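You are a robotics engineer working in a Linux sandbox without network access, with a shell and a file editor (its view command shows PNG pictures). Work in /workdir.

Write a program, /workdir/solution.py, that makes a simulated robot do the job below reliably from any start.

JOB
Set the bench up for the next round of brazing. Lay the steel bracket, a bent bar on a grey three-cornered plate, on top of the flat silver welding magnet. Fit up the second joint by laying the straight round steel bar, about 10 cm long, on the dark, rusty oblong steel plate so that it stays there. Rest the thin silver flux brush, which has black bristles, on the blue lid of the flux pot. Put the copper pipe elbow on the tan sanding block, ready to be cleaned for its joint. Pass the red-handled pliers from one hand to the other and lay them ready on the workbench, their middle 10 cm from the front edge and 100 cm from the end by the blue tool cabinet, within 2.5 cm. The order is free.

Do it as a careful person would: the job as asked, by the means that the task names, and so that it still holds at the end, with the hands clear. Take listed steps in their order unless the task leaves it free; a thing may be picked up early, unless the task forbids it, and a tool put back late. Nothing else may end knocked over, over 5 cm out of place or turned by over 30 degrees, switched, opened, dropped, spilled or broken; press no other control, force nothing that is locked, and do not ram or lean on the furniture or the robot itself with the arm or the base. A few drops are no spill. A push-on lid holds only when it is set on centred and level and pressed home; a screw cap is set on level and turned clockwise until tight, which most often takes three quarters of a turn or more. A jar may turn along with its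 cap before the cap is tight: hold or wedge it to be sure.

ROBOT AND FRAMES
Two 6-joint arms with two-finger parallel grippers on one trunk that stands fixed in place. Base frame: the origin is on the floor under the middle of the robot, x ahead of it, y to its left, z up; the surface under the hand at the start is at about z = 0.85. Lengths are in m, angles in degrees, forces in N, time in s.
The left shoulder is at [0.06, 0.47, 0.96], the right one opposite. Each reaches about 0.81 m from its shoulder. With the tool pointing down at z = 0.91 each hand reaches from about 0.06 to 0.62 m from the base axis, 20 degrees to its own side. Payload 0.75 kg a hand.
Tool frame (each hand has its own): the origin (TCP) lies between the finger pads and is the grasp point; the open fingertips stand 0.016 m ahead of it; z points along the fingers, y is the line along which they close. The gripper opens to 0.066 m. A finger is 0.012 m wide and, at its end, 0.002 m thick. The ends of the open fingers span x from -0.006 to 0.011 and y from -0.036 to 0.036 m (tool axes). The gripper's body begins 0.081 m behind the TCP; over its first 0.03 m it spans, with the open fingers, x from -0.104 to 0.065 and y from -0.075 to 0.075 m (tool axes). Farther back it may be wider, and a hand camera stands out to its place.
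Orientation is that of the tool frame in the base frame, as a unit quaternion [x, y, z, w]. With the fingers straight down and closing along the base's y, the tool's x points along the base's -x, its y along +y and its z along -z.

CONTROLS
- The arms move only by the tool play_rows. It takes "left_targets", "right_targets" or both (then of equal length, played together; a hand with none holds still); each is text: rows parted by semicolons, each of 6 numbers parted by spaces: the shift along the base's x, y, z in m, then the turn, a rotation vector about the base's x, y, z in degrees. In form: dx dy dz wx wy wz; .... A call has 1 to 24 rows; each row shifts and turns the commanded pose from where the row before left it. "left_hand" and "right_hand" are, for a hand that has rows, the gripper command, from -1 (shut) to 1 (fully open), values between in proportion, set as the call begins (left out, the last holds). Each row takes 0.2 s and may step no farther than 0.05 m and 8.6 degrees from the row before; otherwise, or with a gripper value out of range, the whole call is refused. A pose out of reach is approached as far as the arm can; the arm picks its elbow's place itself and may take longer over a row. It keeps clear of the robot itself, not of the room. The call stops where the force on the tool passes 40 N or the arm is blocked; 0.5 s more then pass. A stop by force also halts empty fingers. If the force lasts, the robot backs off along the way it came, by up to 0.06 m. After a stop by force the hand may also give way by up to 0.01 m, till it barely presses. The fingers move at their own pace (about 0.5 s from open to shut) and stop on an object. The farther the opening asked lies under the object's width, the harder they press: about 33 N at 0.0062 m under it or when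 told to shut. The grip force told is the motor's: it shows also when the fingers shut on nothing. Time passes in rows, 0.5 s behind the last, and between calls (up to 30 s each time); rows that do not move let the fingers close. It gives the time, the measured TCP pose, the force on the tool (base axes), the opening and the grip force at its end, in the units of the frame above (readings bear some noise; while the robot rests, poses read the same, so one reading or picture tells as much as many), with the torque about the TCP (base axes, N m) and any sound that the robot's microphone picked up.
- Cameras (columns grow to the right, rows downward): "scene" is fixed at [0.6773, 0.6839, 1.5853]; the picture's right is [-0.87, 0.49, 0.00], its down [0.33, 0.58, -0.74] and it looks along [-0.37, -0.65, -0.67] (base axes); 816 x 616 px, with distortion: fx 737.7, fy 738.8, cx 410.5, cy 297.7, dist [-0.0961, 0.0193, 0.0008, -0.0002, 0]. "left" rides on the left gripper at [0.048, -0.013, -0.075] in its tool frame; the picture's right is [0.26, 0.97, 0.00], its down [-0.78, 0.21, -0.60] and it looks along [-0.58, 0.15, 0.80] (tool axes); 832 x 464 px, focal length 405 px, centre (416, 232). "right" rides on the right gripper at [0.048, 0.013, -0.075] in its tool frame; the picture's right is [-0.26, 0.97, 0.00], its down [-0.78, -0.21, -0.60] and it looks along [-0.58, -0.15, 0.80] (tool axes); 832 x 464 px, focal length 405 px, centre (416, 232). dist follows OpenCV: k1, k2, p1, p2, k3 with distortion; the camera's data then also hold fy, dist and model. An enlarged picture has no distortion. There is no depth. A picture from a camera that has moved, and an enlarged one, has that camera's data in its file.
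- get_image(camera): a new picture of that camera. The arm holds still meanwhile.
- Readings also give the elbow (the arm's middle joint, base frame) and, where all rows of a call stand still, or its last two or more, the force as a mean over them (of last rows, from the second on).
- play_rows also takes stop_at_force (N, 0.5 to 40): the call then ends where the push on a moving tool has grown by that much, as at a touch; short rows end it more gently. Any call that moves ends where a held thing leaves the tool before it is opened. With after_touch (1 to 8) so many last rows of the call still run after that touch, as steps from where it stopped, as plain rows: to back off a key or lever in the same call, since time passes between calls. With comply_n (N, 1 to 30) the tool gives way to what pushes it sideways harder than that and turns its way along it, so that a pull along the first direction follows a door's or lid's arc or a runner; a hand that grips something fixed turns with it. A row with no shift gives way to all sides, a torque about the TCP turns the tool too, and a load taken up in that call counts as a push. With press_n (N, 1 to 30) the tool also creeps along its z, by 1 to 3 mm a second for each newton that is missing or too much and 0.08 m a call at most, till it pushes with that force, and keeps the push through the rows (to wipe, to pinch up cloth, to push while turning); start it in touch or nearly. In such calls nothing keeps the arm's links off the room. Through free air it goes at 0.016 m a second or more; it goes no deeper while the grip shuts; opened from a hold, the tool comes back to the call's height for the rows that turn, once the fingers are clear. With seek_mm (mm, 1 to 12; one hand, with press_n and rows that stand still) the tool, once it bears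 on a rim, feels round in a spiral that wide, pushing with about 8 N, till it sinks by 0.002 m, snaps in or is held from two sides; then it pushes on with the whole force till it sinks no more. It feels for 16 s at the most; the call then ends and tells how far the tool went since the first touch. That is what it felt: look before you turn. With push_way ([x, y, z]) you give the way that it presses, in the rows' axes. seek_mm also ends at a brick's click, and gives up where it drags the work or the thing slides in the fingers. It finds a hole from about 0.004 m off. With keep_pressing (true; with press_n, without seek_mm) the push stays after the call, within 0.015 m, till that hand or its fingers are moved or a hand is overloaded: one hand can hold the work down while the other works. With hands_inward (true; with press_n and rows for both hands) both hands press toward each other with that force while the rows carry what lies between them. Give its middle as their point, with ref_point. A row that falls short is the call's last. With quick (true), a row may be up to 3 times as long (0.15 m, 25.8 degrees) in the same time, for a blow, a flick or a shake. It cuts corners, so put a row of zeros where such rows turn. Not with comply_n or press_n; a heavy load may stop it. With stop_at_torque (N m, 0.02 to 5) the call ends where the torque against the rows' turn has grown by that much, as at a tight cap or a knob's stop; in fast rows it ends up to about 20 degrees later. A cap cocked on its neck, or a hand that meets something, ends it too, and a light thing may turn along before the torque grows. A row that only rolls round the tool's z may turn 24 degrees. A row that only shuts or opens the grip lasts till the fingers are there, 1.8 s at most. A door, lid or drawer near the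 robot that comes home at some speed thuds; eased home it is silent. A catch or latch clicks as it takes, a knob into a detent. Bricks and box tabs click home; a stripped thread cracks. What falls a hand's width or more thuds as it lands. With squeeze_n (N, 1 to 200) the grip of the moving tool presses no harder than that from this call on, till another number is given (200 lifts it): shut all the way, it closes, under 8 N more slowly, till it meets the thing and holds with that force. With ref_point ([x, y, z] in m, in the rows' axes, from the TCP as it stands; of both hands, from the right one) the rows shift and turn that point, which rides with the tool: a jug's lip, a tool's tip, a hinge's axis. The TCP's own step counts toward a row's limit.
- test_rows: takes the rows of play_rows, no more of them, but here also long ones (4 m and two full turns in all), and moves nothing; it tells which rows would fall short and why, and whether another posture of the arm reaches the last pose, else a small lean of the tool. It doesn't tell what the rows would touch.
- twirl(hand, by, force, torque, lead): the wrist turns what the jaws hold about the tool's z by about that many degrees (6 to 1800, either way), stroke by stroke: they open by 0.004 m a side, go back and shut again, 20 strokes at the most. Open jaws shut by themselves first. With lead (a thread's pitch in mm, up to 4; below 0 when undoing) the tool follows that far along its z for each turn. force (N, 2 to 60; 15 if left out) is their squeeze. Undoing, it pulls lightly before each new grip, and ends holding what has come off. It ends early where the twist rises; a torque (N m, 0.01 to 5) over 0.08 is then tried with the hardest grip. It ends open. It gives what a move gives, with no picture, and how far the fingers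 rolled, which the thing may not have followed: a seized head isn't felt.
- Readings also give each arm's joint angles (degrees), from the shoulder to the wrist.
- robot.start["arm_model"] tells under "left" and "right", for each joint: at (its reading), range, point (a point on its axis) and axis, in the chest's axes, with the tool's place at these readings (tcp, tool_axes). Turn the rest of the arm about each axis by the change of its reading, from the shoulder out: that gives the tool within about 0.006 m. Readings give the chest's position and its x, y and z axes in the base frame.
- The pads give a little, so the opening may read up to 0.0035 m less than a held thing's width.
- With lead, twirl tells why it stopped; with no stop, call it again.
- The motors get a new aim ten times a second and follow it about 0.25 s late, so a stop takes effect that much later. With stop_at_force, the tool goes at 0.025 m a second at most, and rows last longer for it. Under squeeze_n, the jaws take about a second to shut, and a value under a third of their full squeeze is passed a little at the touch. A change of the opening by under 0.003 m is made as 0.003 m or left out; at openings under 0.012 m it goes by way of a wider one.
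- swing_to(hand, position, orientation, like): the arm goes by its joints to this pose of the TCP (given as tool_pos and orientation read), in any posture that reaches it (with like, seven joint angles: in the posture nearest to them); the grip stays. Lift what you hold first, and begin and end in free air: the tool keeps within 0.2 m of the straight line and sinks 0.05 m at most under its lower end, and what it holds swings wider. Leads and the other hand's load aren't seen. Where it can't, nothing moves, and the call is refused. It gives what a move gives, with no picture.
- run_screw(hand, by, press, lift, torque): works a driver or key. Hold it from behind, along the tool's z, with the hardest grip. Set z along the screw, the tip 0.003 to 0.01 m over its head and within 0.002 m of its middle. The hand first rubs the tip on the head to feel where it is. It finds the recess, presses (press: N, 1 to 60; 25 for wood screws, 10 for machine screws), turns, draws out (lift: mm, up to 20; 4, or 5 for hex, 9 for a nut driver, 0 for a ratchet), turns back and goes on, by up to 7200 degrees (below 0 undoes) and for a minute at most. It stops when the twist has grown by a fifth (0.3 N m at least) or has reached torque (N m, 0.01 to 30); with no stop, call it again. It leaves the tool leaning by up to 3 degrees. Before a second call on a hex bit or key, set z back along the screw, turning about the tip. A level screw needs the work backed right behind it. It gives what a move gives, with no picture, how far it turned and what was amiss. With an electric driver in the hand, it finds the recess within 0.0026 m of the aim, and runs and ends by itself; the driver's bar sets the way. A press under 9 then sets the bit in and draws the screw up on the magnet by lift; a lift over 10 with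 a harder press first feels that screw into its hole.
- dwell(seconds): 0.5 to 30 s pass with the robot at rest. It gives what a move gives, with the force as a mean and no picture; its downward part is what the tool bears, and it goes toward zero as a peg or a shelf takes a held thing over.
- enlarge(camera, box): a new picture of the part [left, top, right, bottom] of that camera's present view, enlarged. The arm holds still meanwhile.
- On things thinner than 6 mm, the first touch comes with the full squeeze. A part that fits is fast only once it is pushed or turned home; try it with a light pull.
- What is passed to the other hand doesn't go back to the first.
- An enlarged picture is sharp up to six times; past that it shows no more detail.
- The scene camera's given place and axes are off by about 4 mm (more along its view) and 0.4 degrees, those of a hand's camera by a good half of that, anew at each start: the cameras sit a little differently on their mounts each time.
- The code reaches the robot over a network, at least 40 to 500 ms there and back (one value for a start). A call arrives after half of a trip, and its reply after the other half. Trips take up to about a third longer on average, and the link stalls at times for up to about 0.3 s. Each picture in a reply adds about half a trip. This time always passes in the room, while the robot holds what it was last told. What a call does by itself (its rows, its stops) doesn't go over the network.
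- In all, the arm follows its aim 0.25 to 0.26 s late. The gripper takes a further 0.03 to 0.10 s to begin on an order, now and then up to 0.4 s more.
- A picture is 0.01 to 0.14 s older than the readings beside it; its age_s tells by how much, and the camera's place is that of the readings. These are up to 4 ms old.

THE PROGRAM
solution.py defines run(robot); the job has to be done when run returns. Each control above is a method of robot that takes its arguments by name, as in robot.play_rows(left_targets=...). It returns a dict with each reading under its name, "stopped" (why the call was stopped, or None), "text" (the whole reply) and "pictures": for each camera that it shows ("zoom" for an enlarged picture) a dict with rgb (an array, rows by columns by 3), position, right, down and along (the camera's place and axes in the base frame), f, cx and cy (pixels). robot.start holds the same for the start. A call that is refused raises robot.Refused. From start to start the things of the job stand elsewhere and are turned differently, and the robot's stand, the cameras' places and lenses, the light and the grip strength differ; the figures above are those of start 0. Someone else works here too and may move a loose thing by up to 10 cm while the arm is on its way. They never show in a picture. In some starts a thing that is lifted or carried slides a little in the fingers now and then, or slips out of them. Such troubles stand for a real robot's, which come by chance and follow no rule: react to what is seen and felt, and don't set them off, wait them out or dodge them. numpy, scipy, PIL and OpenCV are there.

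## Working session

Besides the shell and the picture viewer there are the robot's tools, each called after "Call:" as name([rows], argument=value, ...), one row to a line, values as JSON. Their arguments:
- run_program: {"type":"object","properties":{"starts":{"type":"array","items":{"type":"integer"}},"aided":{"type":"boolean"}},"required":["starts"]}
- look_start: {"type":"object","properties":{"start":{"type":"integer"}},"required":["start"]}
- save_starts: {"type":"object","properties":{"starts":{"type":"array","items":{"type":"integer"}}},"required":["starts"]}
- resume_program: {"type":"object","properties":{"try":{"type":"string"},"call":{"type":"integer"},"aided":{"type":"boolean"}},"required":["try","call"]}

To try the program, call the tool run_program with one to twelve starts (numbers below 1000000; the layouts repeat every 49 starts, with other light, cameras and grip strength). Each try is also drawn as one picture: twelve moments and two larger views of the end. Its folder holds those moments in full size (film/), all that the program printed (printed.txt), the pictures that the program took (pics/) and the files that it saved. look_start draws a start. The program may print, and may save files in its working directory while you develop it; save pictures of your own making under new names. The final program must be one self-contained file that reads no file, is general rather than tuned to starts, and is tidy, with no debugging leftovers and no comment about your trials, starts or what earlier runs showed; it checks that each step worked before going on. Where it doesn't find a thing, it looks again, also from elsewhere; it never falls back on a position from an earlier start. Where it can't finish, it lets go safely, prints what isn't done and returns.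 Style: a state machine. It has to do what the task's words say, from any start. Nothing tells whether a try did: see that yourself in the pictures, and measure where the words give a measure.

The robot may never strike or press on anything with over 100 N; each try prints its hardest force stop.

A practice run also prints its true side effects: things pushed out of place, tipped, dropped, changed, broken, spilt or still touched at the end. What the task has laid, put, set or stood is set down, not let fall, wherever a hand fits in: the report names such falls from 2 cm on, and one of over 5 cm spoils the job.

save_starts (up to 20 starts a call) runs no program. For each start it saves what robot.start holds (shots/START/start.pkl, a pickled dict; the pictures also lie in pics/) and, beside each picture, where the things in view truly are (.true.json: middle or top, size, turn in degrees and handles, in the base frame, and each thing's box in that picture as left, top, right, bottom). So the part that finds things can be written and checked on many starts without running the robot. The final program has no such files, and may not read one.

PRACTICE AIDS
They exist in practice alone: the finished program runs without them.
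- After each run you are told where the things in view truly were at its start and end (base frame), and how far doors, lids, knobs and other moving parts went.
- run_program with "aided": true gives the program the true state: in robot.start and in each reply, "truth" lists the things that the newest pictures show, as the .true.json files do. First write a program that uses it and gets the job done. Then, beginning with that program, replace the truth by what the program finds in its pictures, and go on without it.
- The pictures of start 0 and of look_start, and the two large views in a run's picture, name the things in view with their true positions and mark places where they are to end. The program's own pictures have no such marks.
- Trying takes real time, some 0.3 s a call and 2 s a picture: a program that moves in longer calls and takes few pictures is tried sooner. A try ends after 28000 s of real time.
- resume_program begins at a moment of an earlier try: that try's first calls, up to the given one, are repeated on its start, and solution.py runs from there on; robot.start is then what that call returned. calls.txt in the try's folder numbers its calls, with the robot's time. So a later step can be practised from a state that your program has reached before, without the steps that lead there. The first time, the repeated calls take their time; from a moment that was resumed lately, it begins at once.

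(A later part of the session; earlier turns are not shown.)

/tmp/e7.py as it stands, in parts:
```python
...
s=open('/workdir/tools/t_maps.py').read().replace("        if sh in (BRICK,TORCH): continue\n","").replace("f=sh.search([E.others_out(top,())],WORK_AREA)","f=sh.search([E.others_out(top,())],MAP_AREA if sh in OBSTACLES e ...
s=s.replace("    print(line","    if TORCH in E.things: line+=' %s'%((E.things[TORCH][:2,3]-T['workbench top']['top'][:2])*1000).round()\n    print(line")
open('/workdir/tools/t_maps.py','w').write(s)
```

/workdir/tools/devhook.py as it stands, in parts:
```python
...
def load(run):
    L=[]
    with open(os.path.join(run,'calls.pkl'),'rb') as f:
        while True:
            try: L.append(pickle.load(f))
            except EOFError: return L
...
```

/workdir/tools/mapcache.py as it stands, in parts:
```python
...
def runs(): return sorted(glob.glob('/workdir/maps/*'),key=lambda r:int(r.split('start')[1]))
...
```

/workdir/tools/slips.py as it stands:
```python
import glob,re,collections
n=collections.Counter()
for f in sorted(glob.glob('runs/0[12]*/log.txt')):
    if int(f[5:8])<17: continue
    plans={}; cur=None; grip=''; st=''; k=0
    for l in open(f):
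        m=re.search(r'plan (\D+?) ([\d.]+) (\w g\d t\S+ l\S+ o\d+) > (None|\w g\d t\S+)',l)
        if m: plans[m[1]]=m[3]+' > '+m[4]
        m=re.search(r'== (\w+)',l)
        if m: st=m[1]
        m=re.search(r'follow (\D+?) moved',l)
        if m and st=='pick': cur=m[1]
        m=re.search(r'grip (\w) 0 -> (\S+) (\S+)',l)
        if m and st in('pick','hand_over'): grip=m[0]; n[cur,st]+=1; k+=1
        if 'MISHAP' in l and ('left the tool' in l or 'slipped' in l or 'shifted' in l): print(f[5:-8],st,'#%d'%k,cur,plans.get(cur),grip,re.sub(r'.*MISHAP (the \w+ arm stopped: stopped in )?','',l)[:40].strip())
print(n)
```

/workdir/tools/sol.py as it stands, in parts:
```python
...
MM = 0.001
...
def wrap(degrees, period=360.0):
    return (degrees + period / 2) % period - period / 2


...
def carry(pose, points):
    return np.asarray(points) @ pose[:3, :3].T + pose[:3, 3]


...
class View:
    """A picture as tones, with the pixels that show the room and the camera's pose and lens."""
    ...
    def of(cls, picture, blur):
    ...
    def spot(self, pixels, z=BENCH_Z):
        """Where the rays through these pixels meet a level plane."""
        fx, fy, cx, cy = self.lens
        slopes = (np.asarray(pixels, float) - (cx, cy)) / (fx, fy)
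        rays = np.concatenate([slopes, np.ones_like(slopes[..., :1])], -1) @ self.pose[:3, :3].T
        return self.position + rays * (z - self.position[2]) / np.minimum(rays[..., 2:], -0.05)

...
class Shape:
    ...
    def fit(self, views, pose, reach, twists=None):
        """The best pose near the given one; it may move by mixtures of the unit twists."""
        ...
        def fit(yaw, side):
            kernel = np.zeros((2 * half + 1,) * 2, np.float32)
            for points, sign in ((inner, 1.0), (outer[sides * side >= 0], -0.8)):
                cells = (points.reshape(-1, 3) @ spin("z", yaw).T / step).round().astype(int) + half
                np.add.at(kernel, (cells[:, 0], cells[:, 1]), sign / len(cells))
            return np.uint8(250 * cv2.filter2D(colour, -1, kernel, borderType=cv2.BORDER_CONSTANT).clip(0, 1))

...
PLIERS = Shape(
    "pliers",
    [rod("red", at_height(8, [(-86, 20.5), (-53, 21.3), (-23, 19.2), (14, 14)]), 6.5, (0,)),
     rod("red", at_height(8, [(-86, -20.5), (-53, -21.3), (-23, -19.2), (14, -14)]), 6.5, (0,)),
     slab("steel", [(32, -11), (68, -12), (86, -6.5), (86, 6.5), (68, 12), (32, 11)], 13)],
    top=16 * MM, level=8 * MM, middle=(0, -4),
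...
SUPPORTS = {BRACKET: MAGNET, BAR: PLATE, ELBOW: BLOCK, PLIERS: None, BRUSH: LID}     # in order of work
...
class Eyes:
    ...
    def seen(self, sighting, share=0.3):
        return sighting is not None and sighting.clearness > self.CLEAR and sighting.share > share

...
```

View /workdir/runs/030_start101/film.png

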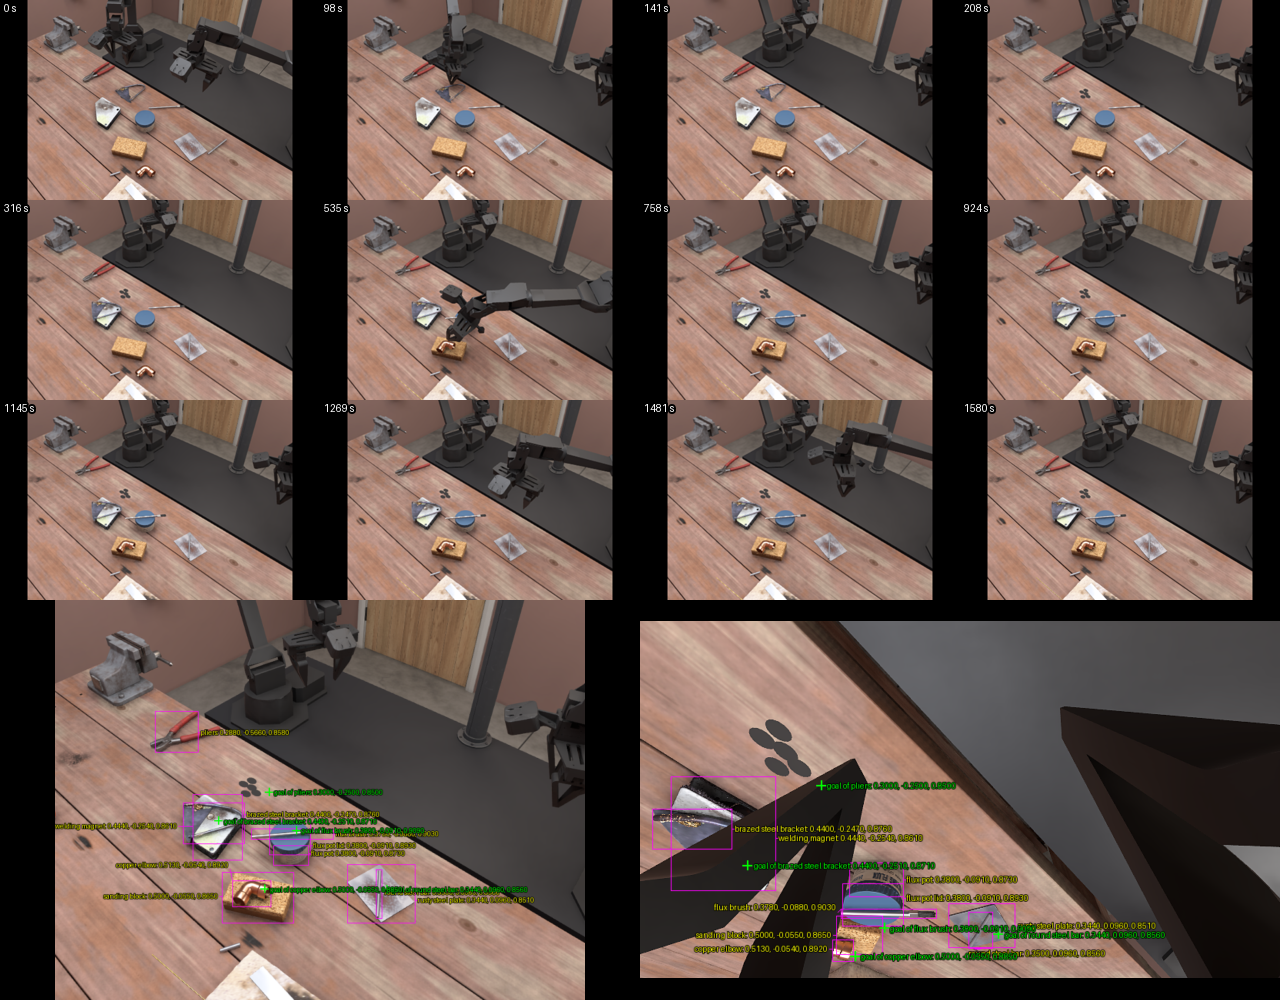

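```bash
cd /workdir; ls runs/030_start101/fit | grep pliers; ls runs/030_start101/pics | sed -n '1,400p' | grep "^18[0-9]\|^35[0-9]"; sed -n '180,188p' runs/030_start101/calls.txt; python3 - <<'E'
import pickle
c=pickle.load(open('runs/030_start101/calls.pkl','rb'))
print(type(c),len(c))
for i in (183,185,186,356):
    x=c[i]
    print(i,type(x), [type(y) for y in x] if isinstance(x,(tuple,list)) else list(x))
E
```

```text
183_027_pliers.jpg
186_028_pliers.jpg
351_left.json
351_left.png
355_right.json
355_right.png
358_left.json
358_left.png
180 410.4 s get_image
181 442.1 s play_rows
182 445.4 s play_rows
183 445.8 s get_image
184 448.6 s play_rows
185 450.3 s play_rows
186 450.7 s get_image
187 482.3 s play_rows
188 485.5 s play_rows
<class 'tuple'> 3Traceback (most recent call last):
  File "<stdin>", line 5, in <module>
IndexError: tuple index out of range
```

```bash
cd /workdir; cat tools/moves.py; cat tools/devhook.py | head -150
```

```text
"""moves.py run: when things truly moved"""
import sys,pickle; import numpy as np
last={}
with open(sys.argv[1]+'/calls.pkl','rb') as f:
    i=-1
    while True:
        try: n,k,r=pickle.load(f); i+=1
        except EOFError: break
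        if isinstance(r,str): continue
        for t in [t for t in r.get('truth') or [] if t['name']!='steel strip']:
            c=t.get('centre') or t.get('top')
            if c is None or (len(sys.argv)>2 and not any(a in t['name'] for a in sys.argv[2:])): continue
            v=np.r_[c,t.get('yaw',0)/1000]
            if t['name'] in last and np.abs(v-last[t['name']]).max()>.0025: print(i,n,t['name'],c,t.get('yaw'))
            if t['name'] not in last or np.abs(v-last[t['name']]).max()>.0025: last[t['name']]=v
"""Dev only: records the calls, logs the program's inner steps, replays a recorded try."""
import pickle, time, os, traceback, numpy as np, cv2
class Recorder:
    def __init__(s, robot):
        s._r=robot; s.start=robot.start; s.Refused=robot.Refused; s.n=0; s.t=0; s.truth={}
        s._f=open('calls.pkl','wb'); pickle.dump(('start',{},robot.start),s._f)
        for t in robot.start.get('truth',[]): s.truth[t['name']]=t
    def __getattr__(s,name):
        fn=getattr(s._r,name)
        def call(**k):
            s.n+=1
            try: r=fn(**k)
            except s.Refused as e: pickle.dump((name,k,str(e)),s._f); raise
            pickle.dump((name,k,r),s._f); s._f.flush(); s.t=r.get('time',s.t)
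            for t in r.get('truth') or []: s.truth[t['name']]=t
            return r
        return call
def load(run):
    L=[]
    with open(os.path.join(run,'calls.pkl'),'rb') as f:
        while True:
            try: L.append(pickle.load(f))
            except EOFError: return L
class Done(BaseException): pass
class Replay:
    class Refused(Exception): pass
    def __init__(s,run,upto=10**9):
        s.L=load(run); s.start=s.L[0][2]; s.n=0; s.t=0; s.upto=upto; s.truth={}
    def __getattr__(s,name):
        def call(**k):
            s.n+=1
            if s.n>=min(len(s.L),s.upto) or s.L[s.n][0]!=name: raise Done(f'replay ends at {s.n}: {name}')
            r=s.L[s.n][2]
            if isinstance(r,str): raise s.Refused(r)
            s.t=r.get('time',s.t)
            for t in r.get('truth') or []: s.truth[t['name']]=t
            return r
        return call
def draw(G,view,items):
    t=view.tone; rgb=np.exp(np.dstack([t[...,0]-t[...,2]-.11,t[...,0],t[...,0]+t[...,1]+.25])+4.85)-4
    im=np.ascontiguousarray((rgb*(.55+.45*view.seen[...,None])).clip(0,255).astype(np.uint8))
    for sh,pose in items:
        p=G['carry'](pose,sh.points.reshape(-1,3)); o=(sh.outward.reshape(-1,3)@pose[:3,:3].T+G['unit'](np.cross(sh.along.reshape(-1,3)@pose[:3,:3].T,p-view.position)))
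        p=p+o*np.repeat((sh.inner+sh.outer)/2+.0007*sh.along[:,0].any(1),4)[:,None]
        for u,v in view.project(p[::2]): cv2.circle(im,(int(u),int(v)),1,(0,255,0),-1)
    return im
def instrument(G,robot,out):
    f=open(os.path.join(out,'log.txt'),'w'); os.makedirs(os.path.join(out,'fit'),exist_ok=True); t0=time.process_time()
    def log(*a): print('%d|'%robot.n,*a,file=f,flush=True)
    G['_log']=log
    mm=lambda v:' '.join('%.1f'%(x*1000) for x in v); dg=lambda v:' '.join('%.1f'%x for x in np.degrees(v))
    P=lambda p:'(%s y%.0f)'%(mm(p[:3,3]-[0,0,.85]),G['yaw_of'](p))
    def wrap(cls,name,after=None,before=None):
        if not hasattr(G[cls],name): return
        old=getattr(G[cls],name)
        def new(self,*a,**k):
            b=before(self,*a,**k) if before else None
            r=old(self,*a,**k)
            if after: after(self,r,b,*a,**k)
            return r
        new.__name__=name; setattr(G[cls],name,new)
    for st in 'map_bench survey search choose measure_bench approach pick hand_over deliver set_down inspect recover finish'.split():
        wrap('Job',st,before=lambda self,st=st:(G.__setitem__('_job',self),G.__setitem__('_state',st),log('== %s t=%.0f cpu=%.0f'%(st,robot.t,time.process_time()-t0))))
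    def desc(g):
        p=g.hold; return '%s g%d t%d l%d o%d'%(g.arm.side[0],g.shape.grips.index(g.grip),round(np.degrees(np.arctan2(-p[2,0],-p[2,2]))),round(np.degrees(np.arcsin(p[2,1]))),g.opening*1000)
    wrap('Job','plan_for',lambda s,r,b,sh:log('plan',sh.name,r and '%.1f %s > %s %s'%(r.cost,desc(r.grasp),r.taker and desc(r.taker),P(r.place))))
    wrap('Job','measure_bench',lambda s,r,b:log('goal',s.planner.goal,'scene err',(s.calibration.values[:6]).round(1)))
    wrap('Job','map_bench',lambda s,r,b:log('front',s.planner.front))
    wrap('View','edge',lambda s,r,b,*a:log(' edge',r))
    wrap('Grain','register',lambda s,r,b,v,p,d:log(' reg doubt %.1f h %.0f'%(d,(v.position[2]-.85)*1000),r and 'area %.0f share %.2f sd %s'%(r.area*1e4,r.share,mm(np.sqrt(np.diag(r.spread))[:3]))))
    wrap('Calibration','learn',lambda s,r,b,arm,c,fix:log(' learn',arm.side[0],r,'moved',mm(G['twist_between'](b,arm.pose)[:3]),'/',dg(G['twist_between'](b,arm.pose)[3:]),' left',mm((fix.view.pose@np.linalg.inv(c)@arm.reading)[:3,3]-arm.pose[:3,3])),lambda s,arm,c,fix:arm.pose)
    wrap('Calibration','feel',lambda s,r,b,arm,h:log(' feel',arm.side[0],'%.1f'%(h*1000),'moved',mm(G['twist_between'](b,arm.pose)[:3])),lambda s,arm,h:arm.pose)
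    wrap('Arm','touch_down',lambda s,r,b,g,*a:log(' touch',s.side[0],'off',mm(s.pose[:3,3]-g[:3,3]),'/',dg(G['twist_between'](g,s.pose)[3:]),'F',s.readings[s.side+'_contact_force'],'calls',robot.n-b),lambda s,g,*a:robot.n)
    wrap('Arm','set_opening',lambda s,r,b,o:log(' grip',s.side[0],'%.0f -> %.1f'%(o*1000,s.width*1000),s.readings[s.side+'_grasp_force']) if o==0 else None)
    cnt=[0]
    def save(eyes,sh,views,pose):
        for v in views:
            cnt[0]+=1; im=draw(G,v,[(sh,pose)] if pose is not None else [])
            cv2.imwrite(os.path.join(out,'fit','%03d_%03d_%s.jpg'%(robot.n,cnt[0],sh.name.split()[-1])),im)
    def followed(s,r,b,sh,views,*a):
        log(' follow',sh.name,'moved %.1f'%(r*1000),P(s.things[sh])); save(s,sh,views,s.things[sh])
    wrap('Eyes','follow',followed)
    wrap('Eyes','look_again',lambda s,r,b,sh,v:log('  again',sh.name,'c%.2f s%.2f d%.1f'%(r.clearness,r.share,np.linalg.norm((r.pose-s.things[sh])[:3,3])*1000)) if len(v)>1 or v[0].distortion is None or r.clearness<.55 else None)
    wrap('Shape','search',lambda s,r,b,*a:log('  search',s.name,r and 'c%.2f s%.2f m%.2f %s'%(r.clearness,r.share,r.merit,P(r.pose))) if r and r.clearness>.4 else None)
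    def fitted(s,r,b,views,pose,reach,twists=None):
        if twists is not None:
            tw=G['twist_between'](pose,r.pose); log(' inhand',s.name,'c%.2f s%.2f'%(r.clearness,r.share),mm(tw[:3]@pose[:3,:3]),'/',dg(tw[3:]@pose[:3,:3])); save(None,s,views,r.pose)
    wrap('Shape','fit',fitted)
    vf=open(os.path.join(out,'views.pkl'),'wb')
    def keep(s,r,b,*a):
        job=G['_job']; ld=job.load
        pickle.dump(dict(n=robot.n,t00=r.tone[5,5].copy(),seen=np.packbits(r.seen>0),pose=r.pose,things={k.name:v.copy() for k,v in s.things.items()},
            load=ld and (ld.shape.name,ld.arm.side,ld.hold,ld.arm.pose),truth=dict(robot.truth),state=G.get('_state')),vf); vf.flush()
    wrap('Eyes','hand',keep); wrap('Eyes','scene',keep)
    old=G['Mishap'].__init__
    def init(self,*a): log('!! MISHAP',*a); old(self,*a)
    G['Mishap'].__init__=init
def run(G,plain,robot):
    rec=Recorder(robot); instrument(G,rec,'.')
    try: plain(rec)
    except Exception: traceback.print_exc(); G['_log'](traceback.format_exc())
    if G['_job'].planner.goal is not None: print('goal',G['_job'].planner.goal.round(4),'calls',rec.n)
if __name__=='__main__':
    import sys
    src=open(sys.argv[3] if len(sys.argv)>3 else '/workdir/tools/sol.py').read().split('# ---- dev hook')[0]
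    import types; m=types.ModuleType('solx'); sys.modules['solx']=m; G=m.__dict__; exec(src,G)
    r=Replay(sys.argv[1],int(sys.argv[2]) if len(sys.argv)>2 else 10**9); os.system('rm -rf /tmp/rp; mkdir -p /tmp/rp'); instrument(G,r,'/tmp/rp')
    try: G['run'](r)
    except Done as e: print(e)
```

```bash
cd /workdir; python3 - <<'E'
import sys; sys.path.insert(0,'tools')
import devhook, cv2, numpy as np
L=devhook.load('runs/030_start101')
ims=[]
for i in (183,186,356,570):
    n,k,r=L[i]
    p=list(r['pictures'].values())[0]
    ims.append(p['rgb'][...,::-1])
    print(i,[t for t in r['truth'] if 'pliers' in t['name']])
for i in (184,185):
    n,k,r=L[i]; print(n,k, r['right_tool_pos'], r['right_contact_force'], r['stopped'], r.get('sound'))
cv2.imwrite('/tmp/m.png',np.vstack([np.hstack(ims[:2]),np.hstack(ims[2:])]))
E
```

```text
183 [{'name': 'pliers', 'centre': [0.293, -0.494, 0.858], 'size': [0.173, 0.04, 0.016], 'yaw': 0.0, 'tilt': 1, 'foot_top_z': [0.848, 0.867], 'handles': [[0.252, -0.486, 0.857]]}]
186 [{'name': 'pliers', 'centre': [0.288, -0.566, 0.858], 'size': [0.173, 0.04, 0.016], 'yaw': 10.0, 'tilt': 1, 'foot_top_z': [0.848, 0.867], 'handles': [[0.247, -0.566, 0.857]]}]
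356 [{'name': 'pliers', 'centre': [0.288, -0.566, 0.858], 'size': [0.173, 0.04, 0.016], 'yaw': 10.0, 'tilt': 1, 'foot_top_z': [0.848, 0.867], 'handles': [[0.247, -0.566, 0.857]]}]
570 [{'name': 'pliers', 'centre': [0.288, -0.566, 0.858], 'size': [0.173, 0.04, 0.016], 'yaw': 10.0, 'tilt': 1, 'foot_top_z': [0.848, 0.867], 'handles': [[0.247, -0.566, 0.857]]}]
play_rows {'right_targets': '0.00000 0.00000 0.00000 0.00000 0.00000 0.00000;0.00000 0.00000 0.00000 0.00000 0.00000 0.00000;0.00000 0.00000 0.00000 0.00000 0.00000 0.00000', 'right_hand': 1.0} [0.2636, -0.4898, 0.9542] [-9.2, 2.1, -0.6] None None
play_rows {'right_targets': '0.00162 0.00031 -0.00009 -0.16380 0.00848 -0.16095;0.00768 0.00070 -0.01051 -0.11234 0.12485 0.07543;0.01949 0.00553 -0.02625 0.67004 0.24071 -0.34381;0.01156 0.00177 -0.01574 0.00572 0.17702 -0.00460'} [0.3029, -0.484, 0.9051] [-11.4, 1.0, 0.6] None None
```

View /tmp/m.png

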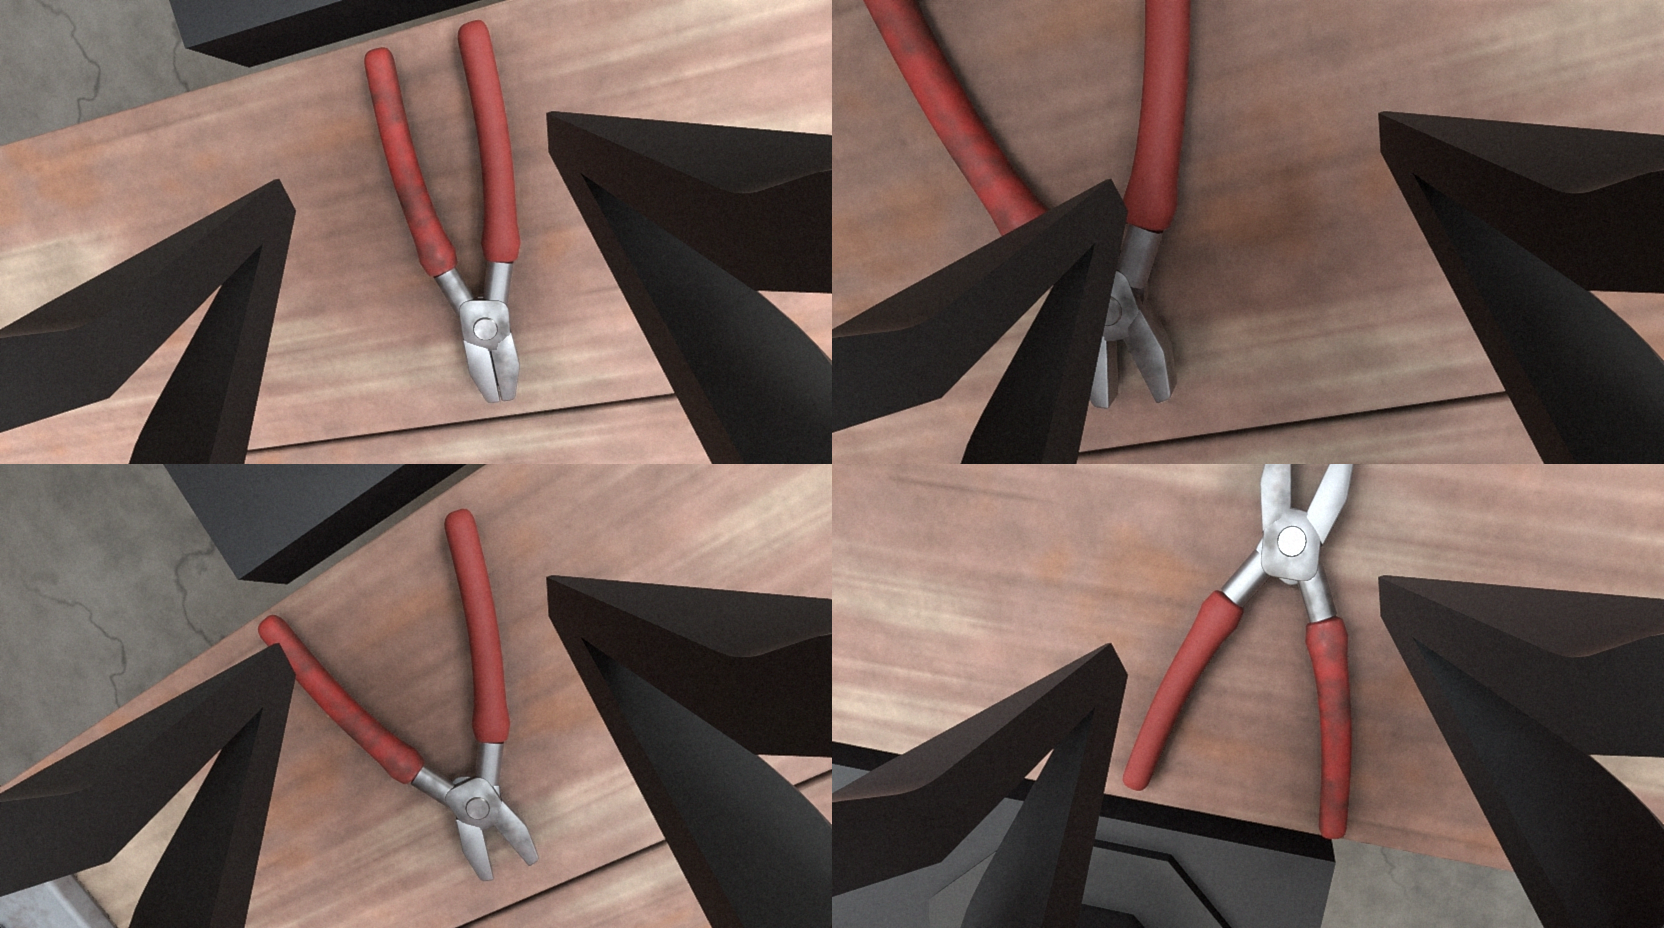

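```bash
cd /workdir; cat > tools/rv.py <<'E'
"""views of a run, with their fitted poses"""
import sys,pickle; sys.path.insert(0,'/workdir/tools')
import numpy as np, devhook, sol
def views(run):
    L=devhook.load(run); out={}
    with open(run+'/views.pkl','rb') as f:
        while True:
            try: d=pickle.load(f)
            except EOFError: break
            p=list(L[d['n']][2]['pictures'].values())[0]
            v=sol.View.of(p,0.6 if p.get('dist') is not None else 1.0)
            v.tone=v.tone+(d['t00']-v.tone[5,5]); v.pose=d['pose']
            v.seen=np.unpackbits(d['seen'])[:v.seen.size].reshape(v.seen.shape).astype(np.float32)
            d['view']=v; out[d['n']]=d
    return out
E
python3 - <<'E'
import sys; sys.path.insert(0,'tools')
from rv import *
from sol import *
V=views('runs/030_start101')
v=V[183]['view']; pose=PLIERS.fit([v],V[183]['things']['pliers'],4*MM).pose
inv=np.linalg.inv(pose)
print('rivet',carry(inv,v.spot((486,328),0.863))*1000)
for px in ((421,255),(456,250),(484,245),(520,245),(466,335),(510,333)):
    print(px,carry(inv,v.spot(px,0.858))*1000)
v=V[356]['view']
r=v.spot((478,808-464),0.863); a=v.spot((268,622-464),0.858); b=v.spot((457,514-464),0.858)
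ang=lambda p:np.degrees(np.arctan2(*(p-r)[1::-1]))
print('open',wrap(ang(a)-ang(b)),np.linalg.norm(a-r),np.linalg.norm(b-r))
v=V[183]['view']
r=v.spot((486,328),0.863); a=v.spot((377,53),0.858); b=v.spot((472,25),0.858)
print('shut',wrap(ang(a)-ang(b)),np.linalg.norm(a-r),np.linalg.norm(b-r))
print([(s.name,round(s.depth*1000)) for s in SUPPORTS])
E
sed -n 323,369p src/p1_vision.py
```

```text
rivet [46.24646407 -0.35209903 13.        ]
(421, 255) [  6.0360012 -22.9214267   8.       ]
(456, 250) [ 7.08469973 -6.22845763  8.        ]
(484, 245) [7.43339784 6.92721212 8.        ]
(520, 245) [10.87486982 22.8928024   8.        ]
(466, 335) [ 50.67980816 -10.86971082   8.        ]
(510, 333) [53.56090737 10.22675696  8.        ]
open 42.98763855563635 0.13262129025033687 0.13344523547475456
shut 17.72945214352552 0.13309746202221243 0.13346028346959757
[('bracket', 26), ('round bar', 3), ('copper elbow', 12), ('pliers', 13), ('flux brush', 4)]
            firmness = weighted @ jacobian + np.diag([1e6] * 3 + [4e4] * 3)
            twist = np.linalg.solve(firmness, weighted @ (pattern - there).ravel())
            pose = nudged(pose, 1.4 * twist)
            if np.abs(twist[:3]).max() < 0.03 * step:
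                break
        good = (valid & (agreement > 0.6)).sum()
        return Fix(view.at(pose), good * 2 * thinning * step ** 2, good / max(valid.sum(), 1),
                   100 * np.linalg.inv(firmness))

    def register(self, view, pivot, doubt):
        """A fix for the view, or None. It may be turned by `doubt` degrees about the pivot."""
        count = int(np.clip(np.ceil(doubt / 2.5), 1, 3))
        tilts = 2.5 * np.arange(-count, count + 1)
        for turns in ([(0, 0, 0)], itertools.product(tilts, tilts, 1.6 * tilts[count - 1:count + 2])):
            guesses = [view.at(nudged(view.pose, np.r_[0, 0, 0, np.radians(turn)], pivot)) for turn in turns]
            fits = [self.slide(guess) for guess in guesses]
            best = int(np.argmax([fit[0] for fit in fits]))
            fix = self.refine(view.at(shifted(guesses[best].pose, fits[best][1])), 0)
            for level in (0, 1, 1):
                fix = self.refine(fix.view, level)
            if fix.area > 30e-4 and fix.share > 0.55:
                return fix
        return None


# ---------------------------------------------------------------------------------------------
# Shapes, in mm in the thing's own frame: the origin lies under its middle, on what bears it.

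@dataclass
class Part:
    """Stretches of an outline, four probes to each, and balls (x, y, z, radius) that fill it."""
    colour: str
    points: np.ndarray
    along: np.ndarray       # a rod's direction: its outline lies beside the axis as it is seen
    outward: np.ndarray     # the fixed direction across a slab's edge or a rod's end
    inner: np.ndarray
    outer: np.ndarray
    weight: np.ndarray
    mate: np.ndarray        # how many stretches on the one lies that has to show with it
    balls: np.ndarray


def probes_along(corners, spacing):
    """Evenly spaced points and directions along a line of corners, in groups of four."""
    run = np.r_[0, np.cumsum(np.linalg.norm(np.diff(corners, axis=0), axis=1))]
    count = 4 * max(1, round(run[-1] / (4 * spacing)))
    marks = np.linspace(0, run[-1], count + 1)
```

```bash
cd /workdir; cat > tools/pushed.py <<'E'
"""pushed.py runs...: things that moved by over 15 mm while both hands were wide open and no slip was told"""
import sys,pickle,glob; import numpy as np
for run in sys.argv[1:]:
    last={}; held=-99
    try: f=open(run+'/calls.pkl','rb')
    except OSError: continue
    i=-1; out=[]
    while True:
        try: n,k,r=pickle.load(f); i+=1
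        except EOFError: break
        if isinstance(r,str): continue
        if max(r.get('left_grasp_force',0),r.get('right_grasp_force',0))>5: held=i
        for t in [t for t in r.get('truth') or [] if t['name']!='steel strip']:
            c=t.get('centre')
            if c is None: continue
            if t['name'] in last:
                c0,i0,y0=last[t['name']]
                d=np.linalg.norm(np.subtract(c,c0))
                if d>.012 and held<i0-3: out.append('%d %s %.0f dy%.0f'%(i,t['name'][-8:],d*1000,t.get('yaw',0)-y0))
            last[t['name']]=c,i,t.get('yaw',0)
    if out: print(run[5:],'; '.join(out))
E
timeout 560 python3 tools/pushed.py runs/02[1-9]_* runs/030_*
```

```text
021_start33 27  bracket 64 dy-15
021_start37 163 ux brush 24 dy0; 164 ux brush 35 dy0; 165 ux brush 27 dy0; 217 re brick 666 dy-4
021_start49 64 teel bar 78 dy1
021_start59 121 re brick 646 dy-4
021_start61 262 re brick 652 dy-4
021_start75 187 re brick 667 dy-4
021_start88 82 re brick 642 dy-4
022_start54 164 re brick 751 dy-4
022_start56 162 re brick 777 dy-4
022_start57 162 re brick 655 dy-4
022_start58 25  bracket 57 dy-22
022_start60 61 re brick 664 dy4; 207 ux brush 47 dy-3; 208 ux brush 20 dy1
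023_start63 163 pliers 14 dy-1; 164 pliers 56 dy-8
023_start64 27  bracket 48 dy-5; 28  bracket 29 dy-7
023_start65 141 er elbow 61 dy-10
023_start66 130 re brick 648 dy-4; 311 er elbow 59 dy357; 312 er elbow 15 dy-7
023_start69 264 re brick 624 dy-4
023_start70 159 re brick 656 dy-4
023_start73 157 re brick 662 dy-4
024_start69 234 re brick 624 dy-4
024_start76 80 re brick 643 dy-4
024_start77 230 re brick 648 dy-4
024_start78 189 re brick 645 dy-4
024_start79 270 re brick 662 dy-4
024_start82 104 er elbow 58 dy6; 105 er elbow 27 dy-9
028_start115 118 re brick 648 dy-4; 121 pliers 29 dy13; 122 pliers 56 dy35
028_start117 27  bracket 73 dy6
028_start126 275 re brick 648 dy-4
028_start90 80 re brick 643 dy-4; 218 re brick 643 dy4
028_start98 72 teel bar 55 dy0; 73 teel bar 34 dy-4
029_start86 58  bracket 69 dy-12; 288 re brick 666 dy-4
029_start89 67 re brick 643 dy4
029_start93 192 re brick 620 dy-4
029_start94 27  bracket 57 dy-23; 28  bracket 12 dy-1
029_start95 153 re brick 648 dy-4
029_start97 61 er elbow 97 dy-8
030_start101 185 pliers 15 dy12; 186 pliers 57 dy-2
030_start103 153 re brick 751 dy-4
030_start104 129 ux brush 55 dy0
030_start106 159 re brick 655 dy-4
030_start107 69 teel bar 26 dy0; 70 teel bar 38 dy0; 71 teel bar 26 dy-4
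030_start108 129 re brick 646 dy-4
```

```bash
cd /workdir; cp -r src /tmp/src_030; cp -r src backup_src_030; grep -h "plan bracket.* g1" runs/02[1-9]_*/log.txt runs/030_*/log.txt | wc -l;  grep -l "plan bracket.* g1" runs/02[1-9]_*/log.txt runs/030_*/log.txt; cat tools/ed.py; python3 tools/slips.py runs/02[3-9]_* runs/030_* 2>&1 | grep -i bracket | tail -30
```

```text
11
runs/029_start97/log.txt
V,M,P,J=['/workdir/src/'+x for x in('p1_vision.py','p2_motion.py','p3_plan.py','p4_job.py')]
def sub(p,old,new):
    s=open(p).read(); assert s.count(old)>=1,(p,old); open(p,'w').write(s.replace(old,new))
def between(p,a,b,new):
    s=open(p).read(); i=s.index(a); j=s.index(b,i); open(p,'w').write(s[:i]+new+s[j:])
019_start19 deliver #1 bracket r g0 t34 l0 o24 > None grip r 0 -> 5.3 33.4 row 4 (right hand): the held thing left
019_start21 pick #1 bracket r g0 t34 l0 o24 > None grip r 0 -> 5.4 28.9 row 11 (right hand): the held thing left
019_start32 pick #1 bracket r g0 t12 l0 o24 > None grip r 0 -> 5.3 26.2 row 11 (right hand): the held thing left
020_start38 pick #5 bracket r g0 t42 l0 o24 > None grip r 0 -> 5.6 21.6 row 8 (right hand): the held thing left
020_start9 pick #1 bracket r g0 t24 l0 o24 > None grip r 0 -> 5.7 32.5 row 12 (right hand): the held thing left
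021_start59 set_down #4 bracket r g0 t42 l0 o24 > None grip r 0 -> 5.6 19.5 row 1 (right hand): the held thing left
029_start86 pick #1 bracket r g0 t24 l0 o24 > None grip r 0 -> 5.3 33.3 row 7 (right hand): the held thing left
029_start92 deliver #6 bracket r g0 t49 l0 o24 > None grip r 0 -> 5.4 25.9 row 10 (right hand): the held thing left
Counter({('pliers', 'pick'): 123, ('copper elbow', 'pick'): 122, ('bracket', 'pick'): 111, ('flux brush', 'pick'): 101, ('round bar', 'pick'): 93, ('pliers', 'hand_over'): 93})
```

```bash
cd /workdir; grep "plan bracket\|MISHAP\|grip [lr] 0" runs/029_start97/log.txt | cut -c1-120 | head -40; for r in 019_start19 019_start21 019_start32 020_start38 020_start9 029_start86 029_start92 030_start101; do echo $r $(grep -m1 "follow bracket" runs/$r/log.txt | cut -c1-80); python3 tools/moves.py runs/$r bracket | head -3; done
```

```text
18| plan bracket 11.9 r g1 t0 l0 o24 > None (409.7 -208.4 21.0 y-100)
35|  grip l 0 -> 4.9 33.0
58| plan bracket 11.9 r g1 t0 l0 o24 > None (409.7 -208.4 21.0 y-100)
62| plan bracket 11.9 r g1 t0 l0 o24 > None (409.7 -208.4 21.0 y-100)
67| plan bracket 11.9 r g1 t0 l0 o24 > None (409.7 -208.4 21.0 y-100)
82|  grip l 0 -> 23.4 33.1
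109| plan bracket 11.9 r g1 t0 l0 o24 > None (409.7 -208.4 21.0 y-100)
128|  grip r 0 -> 23.4 33.1
131| !! MISHAP the right arm stopped: stopped in row 1 (right hand): the held thing left the tool; the commanded pose is
132|  grip r 0 -> 0.0 25.9
143| plan bracket 11.9 r g1 t0 l0 o24 > None (409.7 -208.4 21.0 y-100)
156| plan bracket 11.9 r g1 t0 l0 o24 > None (409.7 -208.4 21.0 y-100)
161| plan bracket 11.9 r g1 t0 l0 o24 > None (409.7 -208.4 21.0 y-100)
176|  grip r 0 -> 5.7 32.9
200| plan bracket 11.9 r g1 t0 l0 o24 > None (409.7 -208.4 21.0 y-100)
217|  grip r 0 -> 44.7 33.5
241| plan bracket 11.9 r g1 t0 l0 o24 > None (409.7 -208.4 21.0 y-100)
257|  grip r 0 -> 23.7 33.2
282| plan bracket 11.9 r g1 t0 l0 o24 > None (409.7 -208.4 21.0 y-100)
298|  grip r 0 -> 5.2 33.0
338|  grip r 0 -> 48.9 33.4
350|  grip l 0 -> 53.8 32.7
019_start19 25| follow bracket moved 3.3 (325.1 -86.7 0.0 y-143)
27 play_rows brazed steel bracket [0.364, -0.161, 0.855] -141.0
28 get_image brazed steel bracket [0.37, -0.171, 0.855] -142.0
43 play_rows brazed steel bracket [0.368, -0.171, 0.855] -139.0
019_start21 25| follow bracket moved 3.0 (278.5 -160.5 0.0 y-80)
38 play_rows brazed steel bracket [0.288, -0.166, 0.855] -76.0
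68 play_rows brazed steel bracket [0.29, -0.169, 0.934] -75.0
69 play_rows brazed steel bracket [0.288, -0.17, 0.984] -74.0
019_start32 26| follow bracket moved 1.9 (353.7 -251.3 0.0 y164)
39 play_rows brazed steel bracket [0.346, -0.261, 0.855] 169.0
40 play_rows brazed steel bracket [0.343, -0.261, 0.855] 169.0
71 play_rows brazed steel bracket [0.34, -0.263, 0.939] 170.0
020_start38 150| follow bracket moved 0.8 (379.9 -96.7 0.0 y43)
163 play_rows brazed steel bracket [0.381, -0.102, 0.855] 47.0
164 play_rows brazed steel bracket [0.38, -0.102, 0.943] 47.0
165 play_rows brazed steel bracket [0.377, -0.106, 0.94] 47.0
020_start9 25| follow bracket moved 0.6 (315.1 -201.6 0.0 y-61)
37 play_rows brazed steel bracket [0.327, -0.199, 0.855] -58.0
38 play_rows brazed steel bracket [0.328, -0.202, 0.855] -57.0
67 play_rows brazed steel bracket [0.331, -0.203, 0.855] -53.0
029_start86 26| follow bracket moved 1.8 (294.3 -269.9 0.0 y-1)
37 play_rows brazed steel bracket [0.292, -0.266, 0.855] 1.0
58 play_rows brazed steel bracket [0.349, -0.227, 0.855] -11.0
92 play_rows brazed steel bracket [0.351, -0.226, 0.936] -9.0
029_start92 117| follow bracket moved 0.6 (333.4 -118.1 0.0 y24)
134 play_rows brazed steel bracket [0.332, -0.112, 0.937] 28.0
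135 play_rows brazed steel bracket [0.327, -0.195, 0.938] 4.0
138 play_rows brazed steel bracket [0.323, -0.193, 0.876] 4.0
030_start101 26| follow bracket moved 0.5 (287.0 -269.5 0.0 y163)
41 play_rows brazed steel bracket [0.274, -0.263, 0.855] 166.0
42 play_rows brazed steel bracket [0.27, -0.263, 0.855] 166.0
73 play_rows brazed steel bracket [0.267, -0.264, 0.934] 168.0
```

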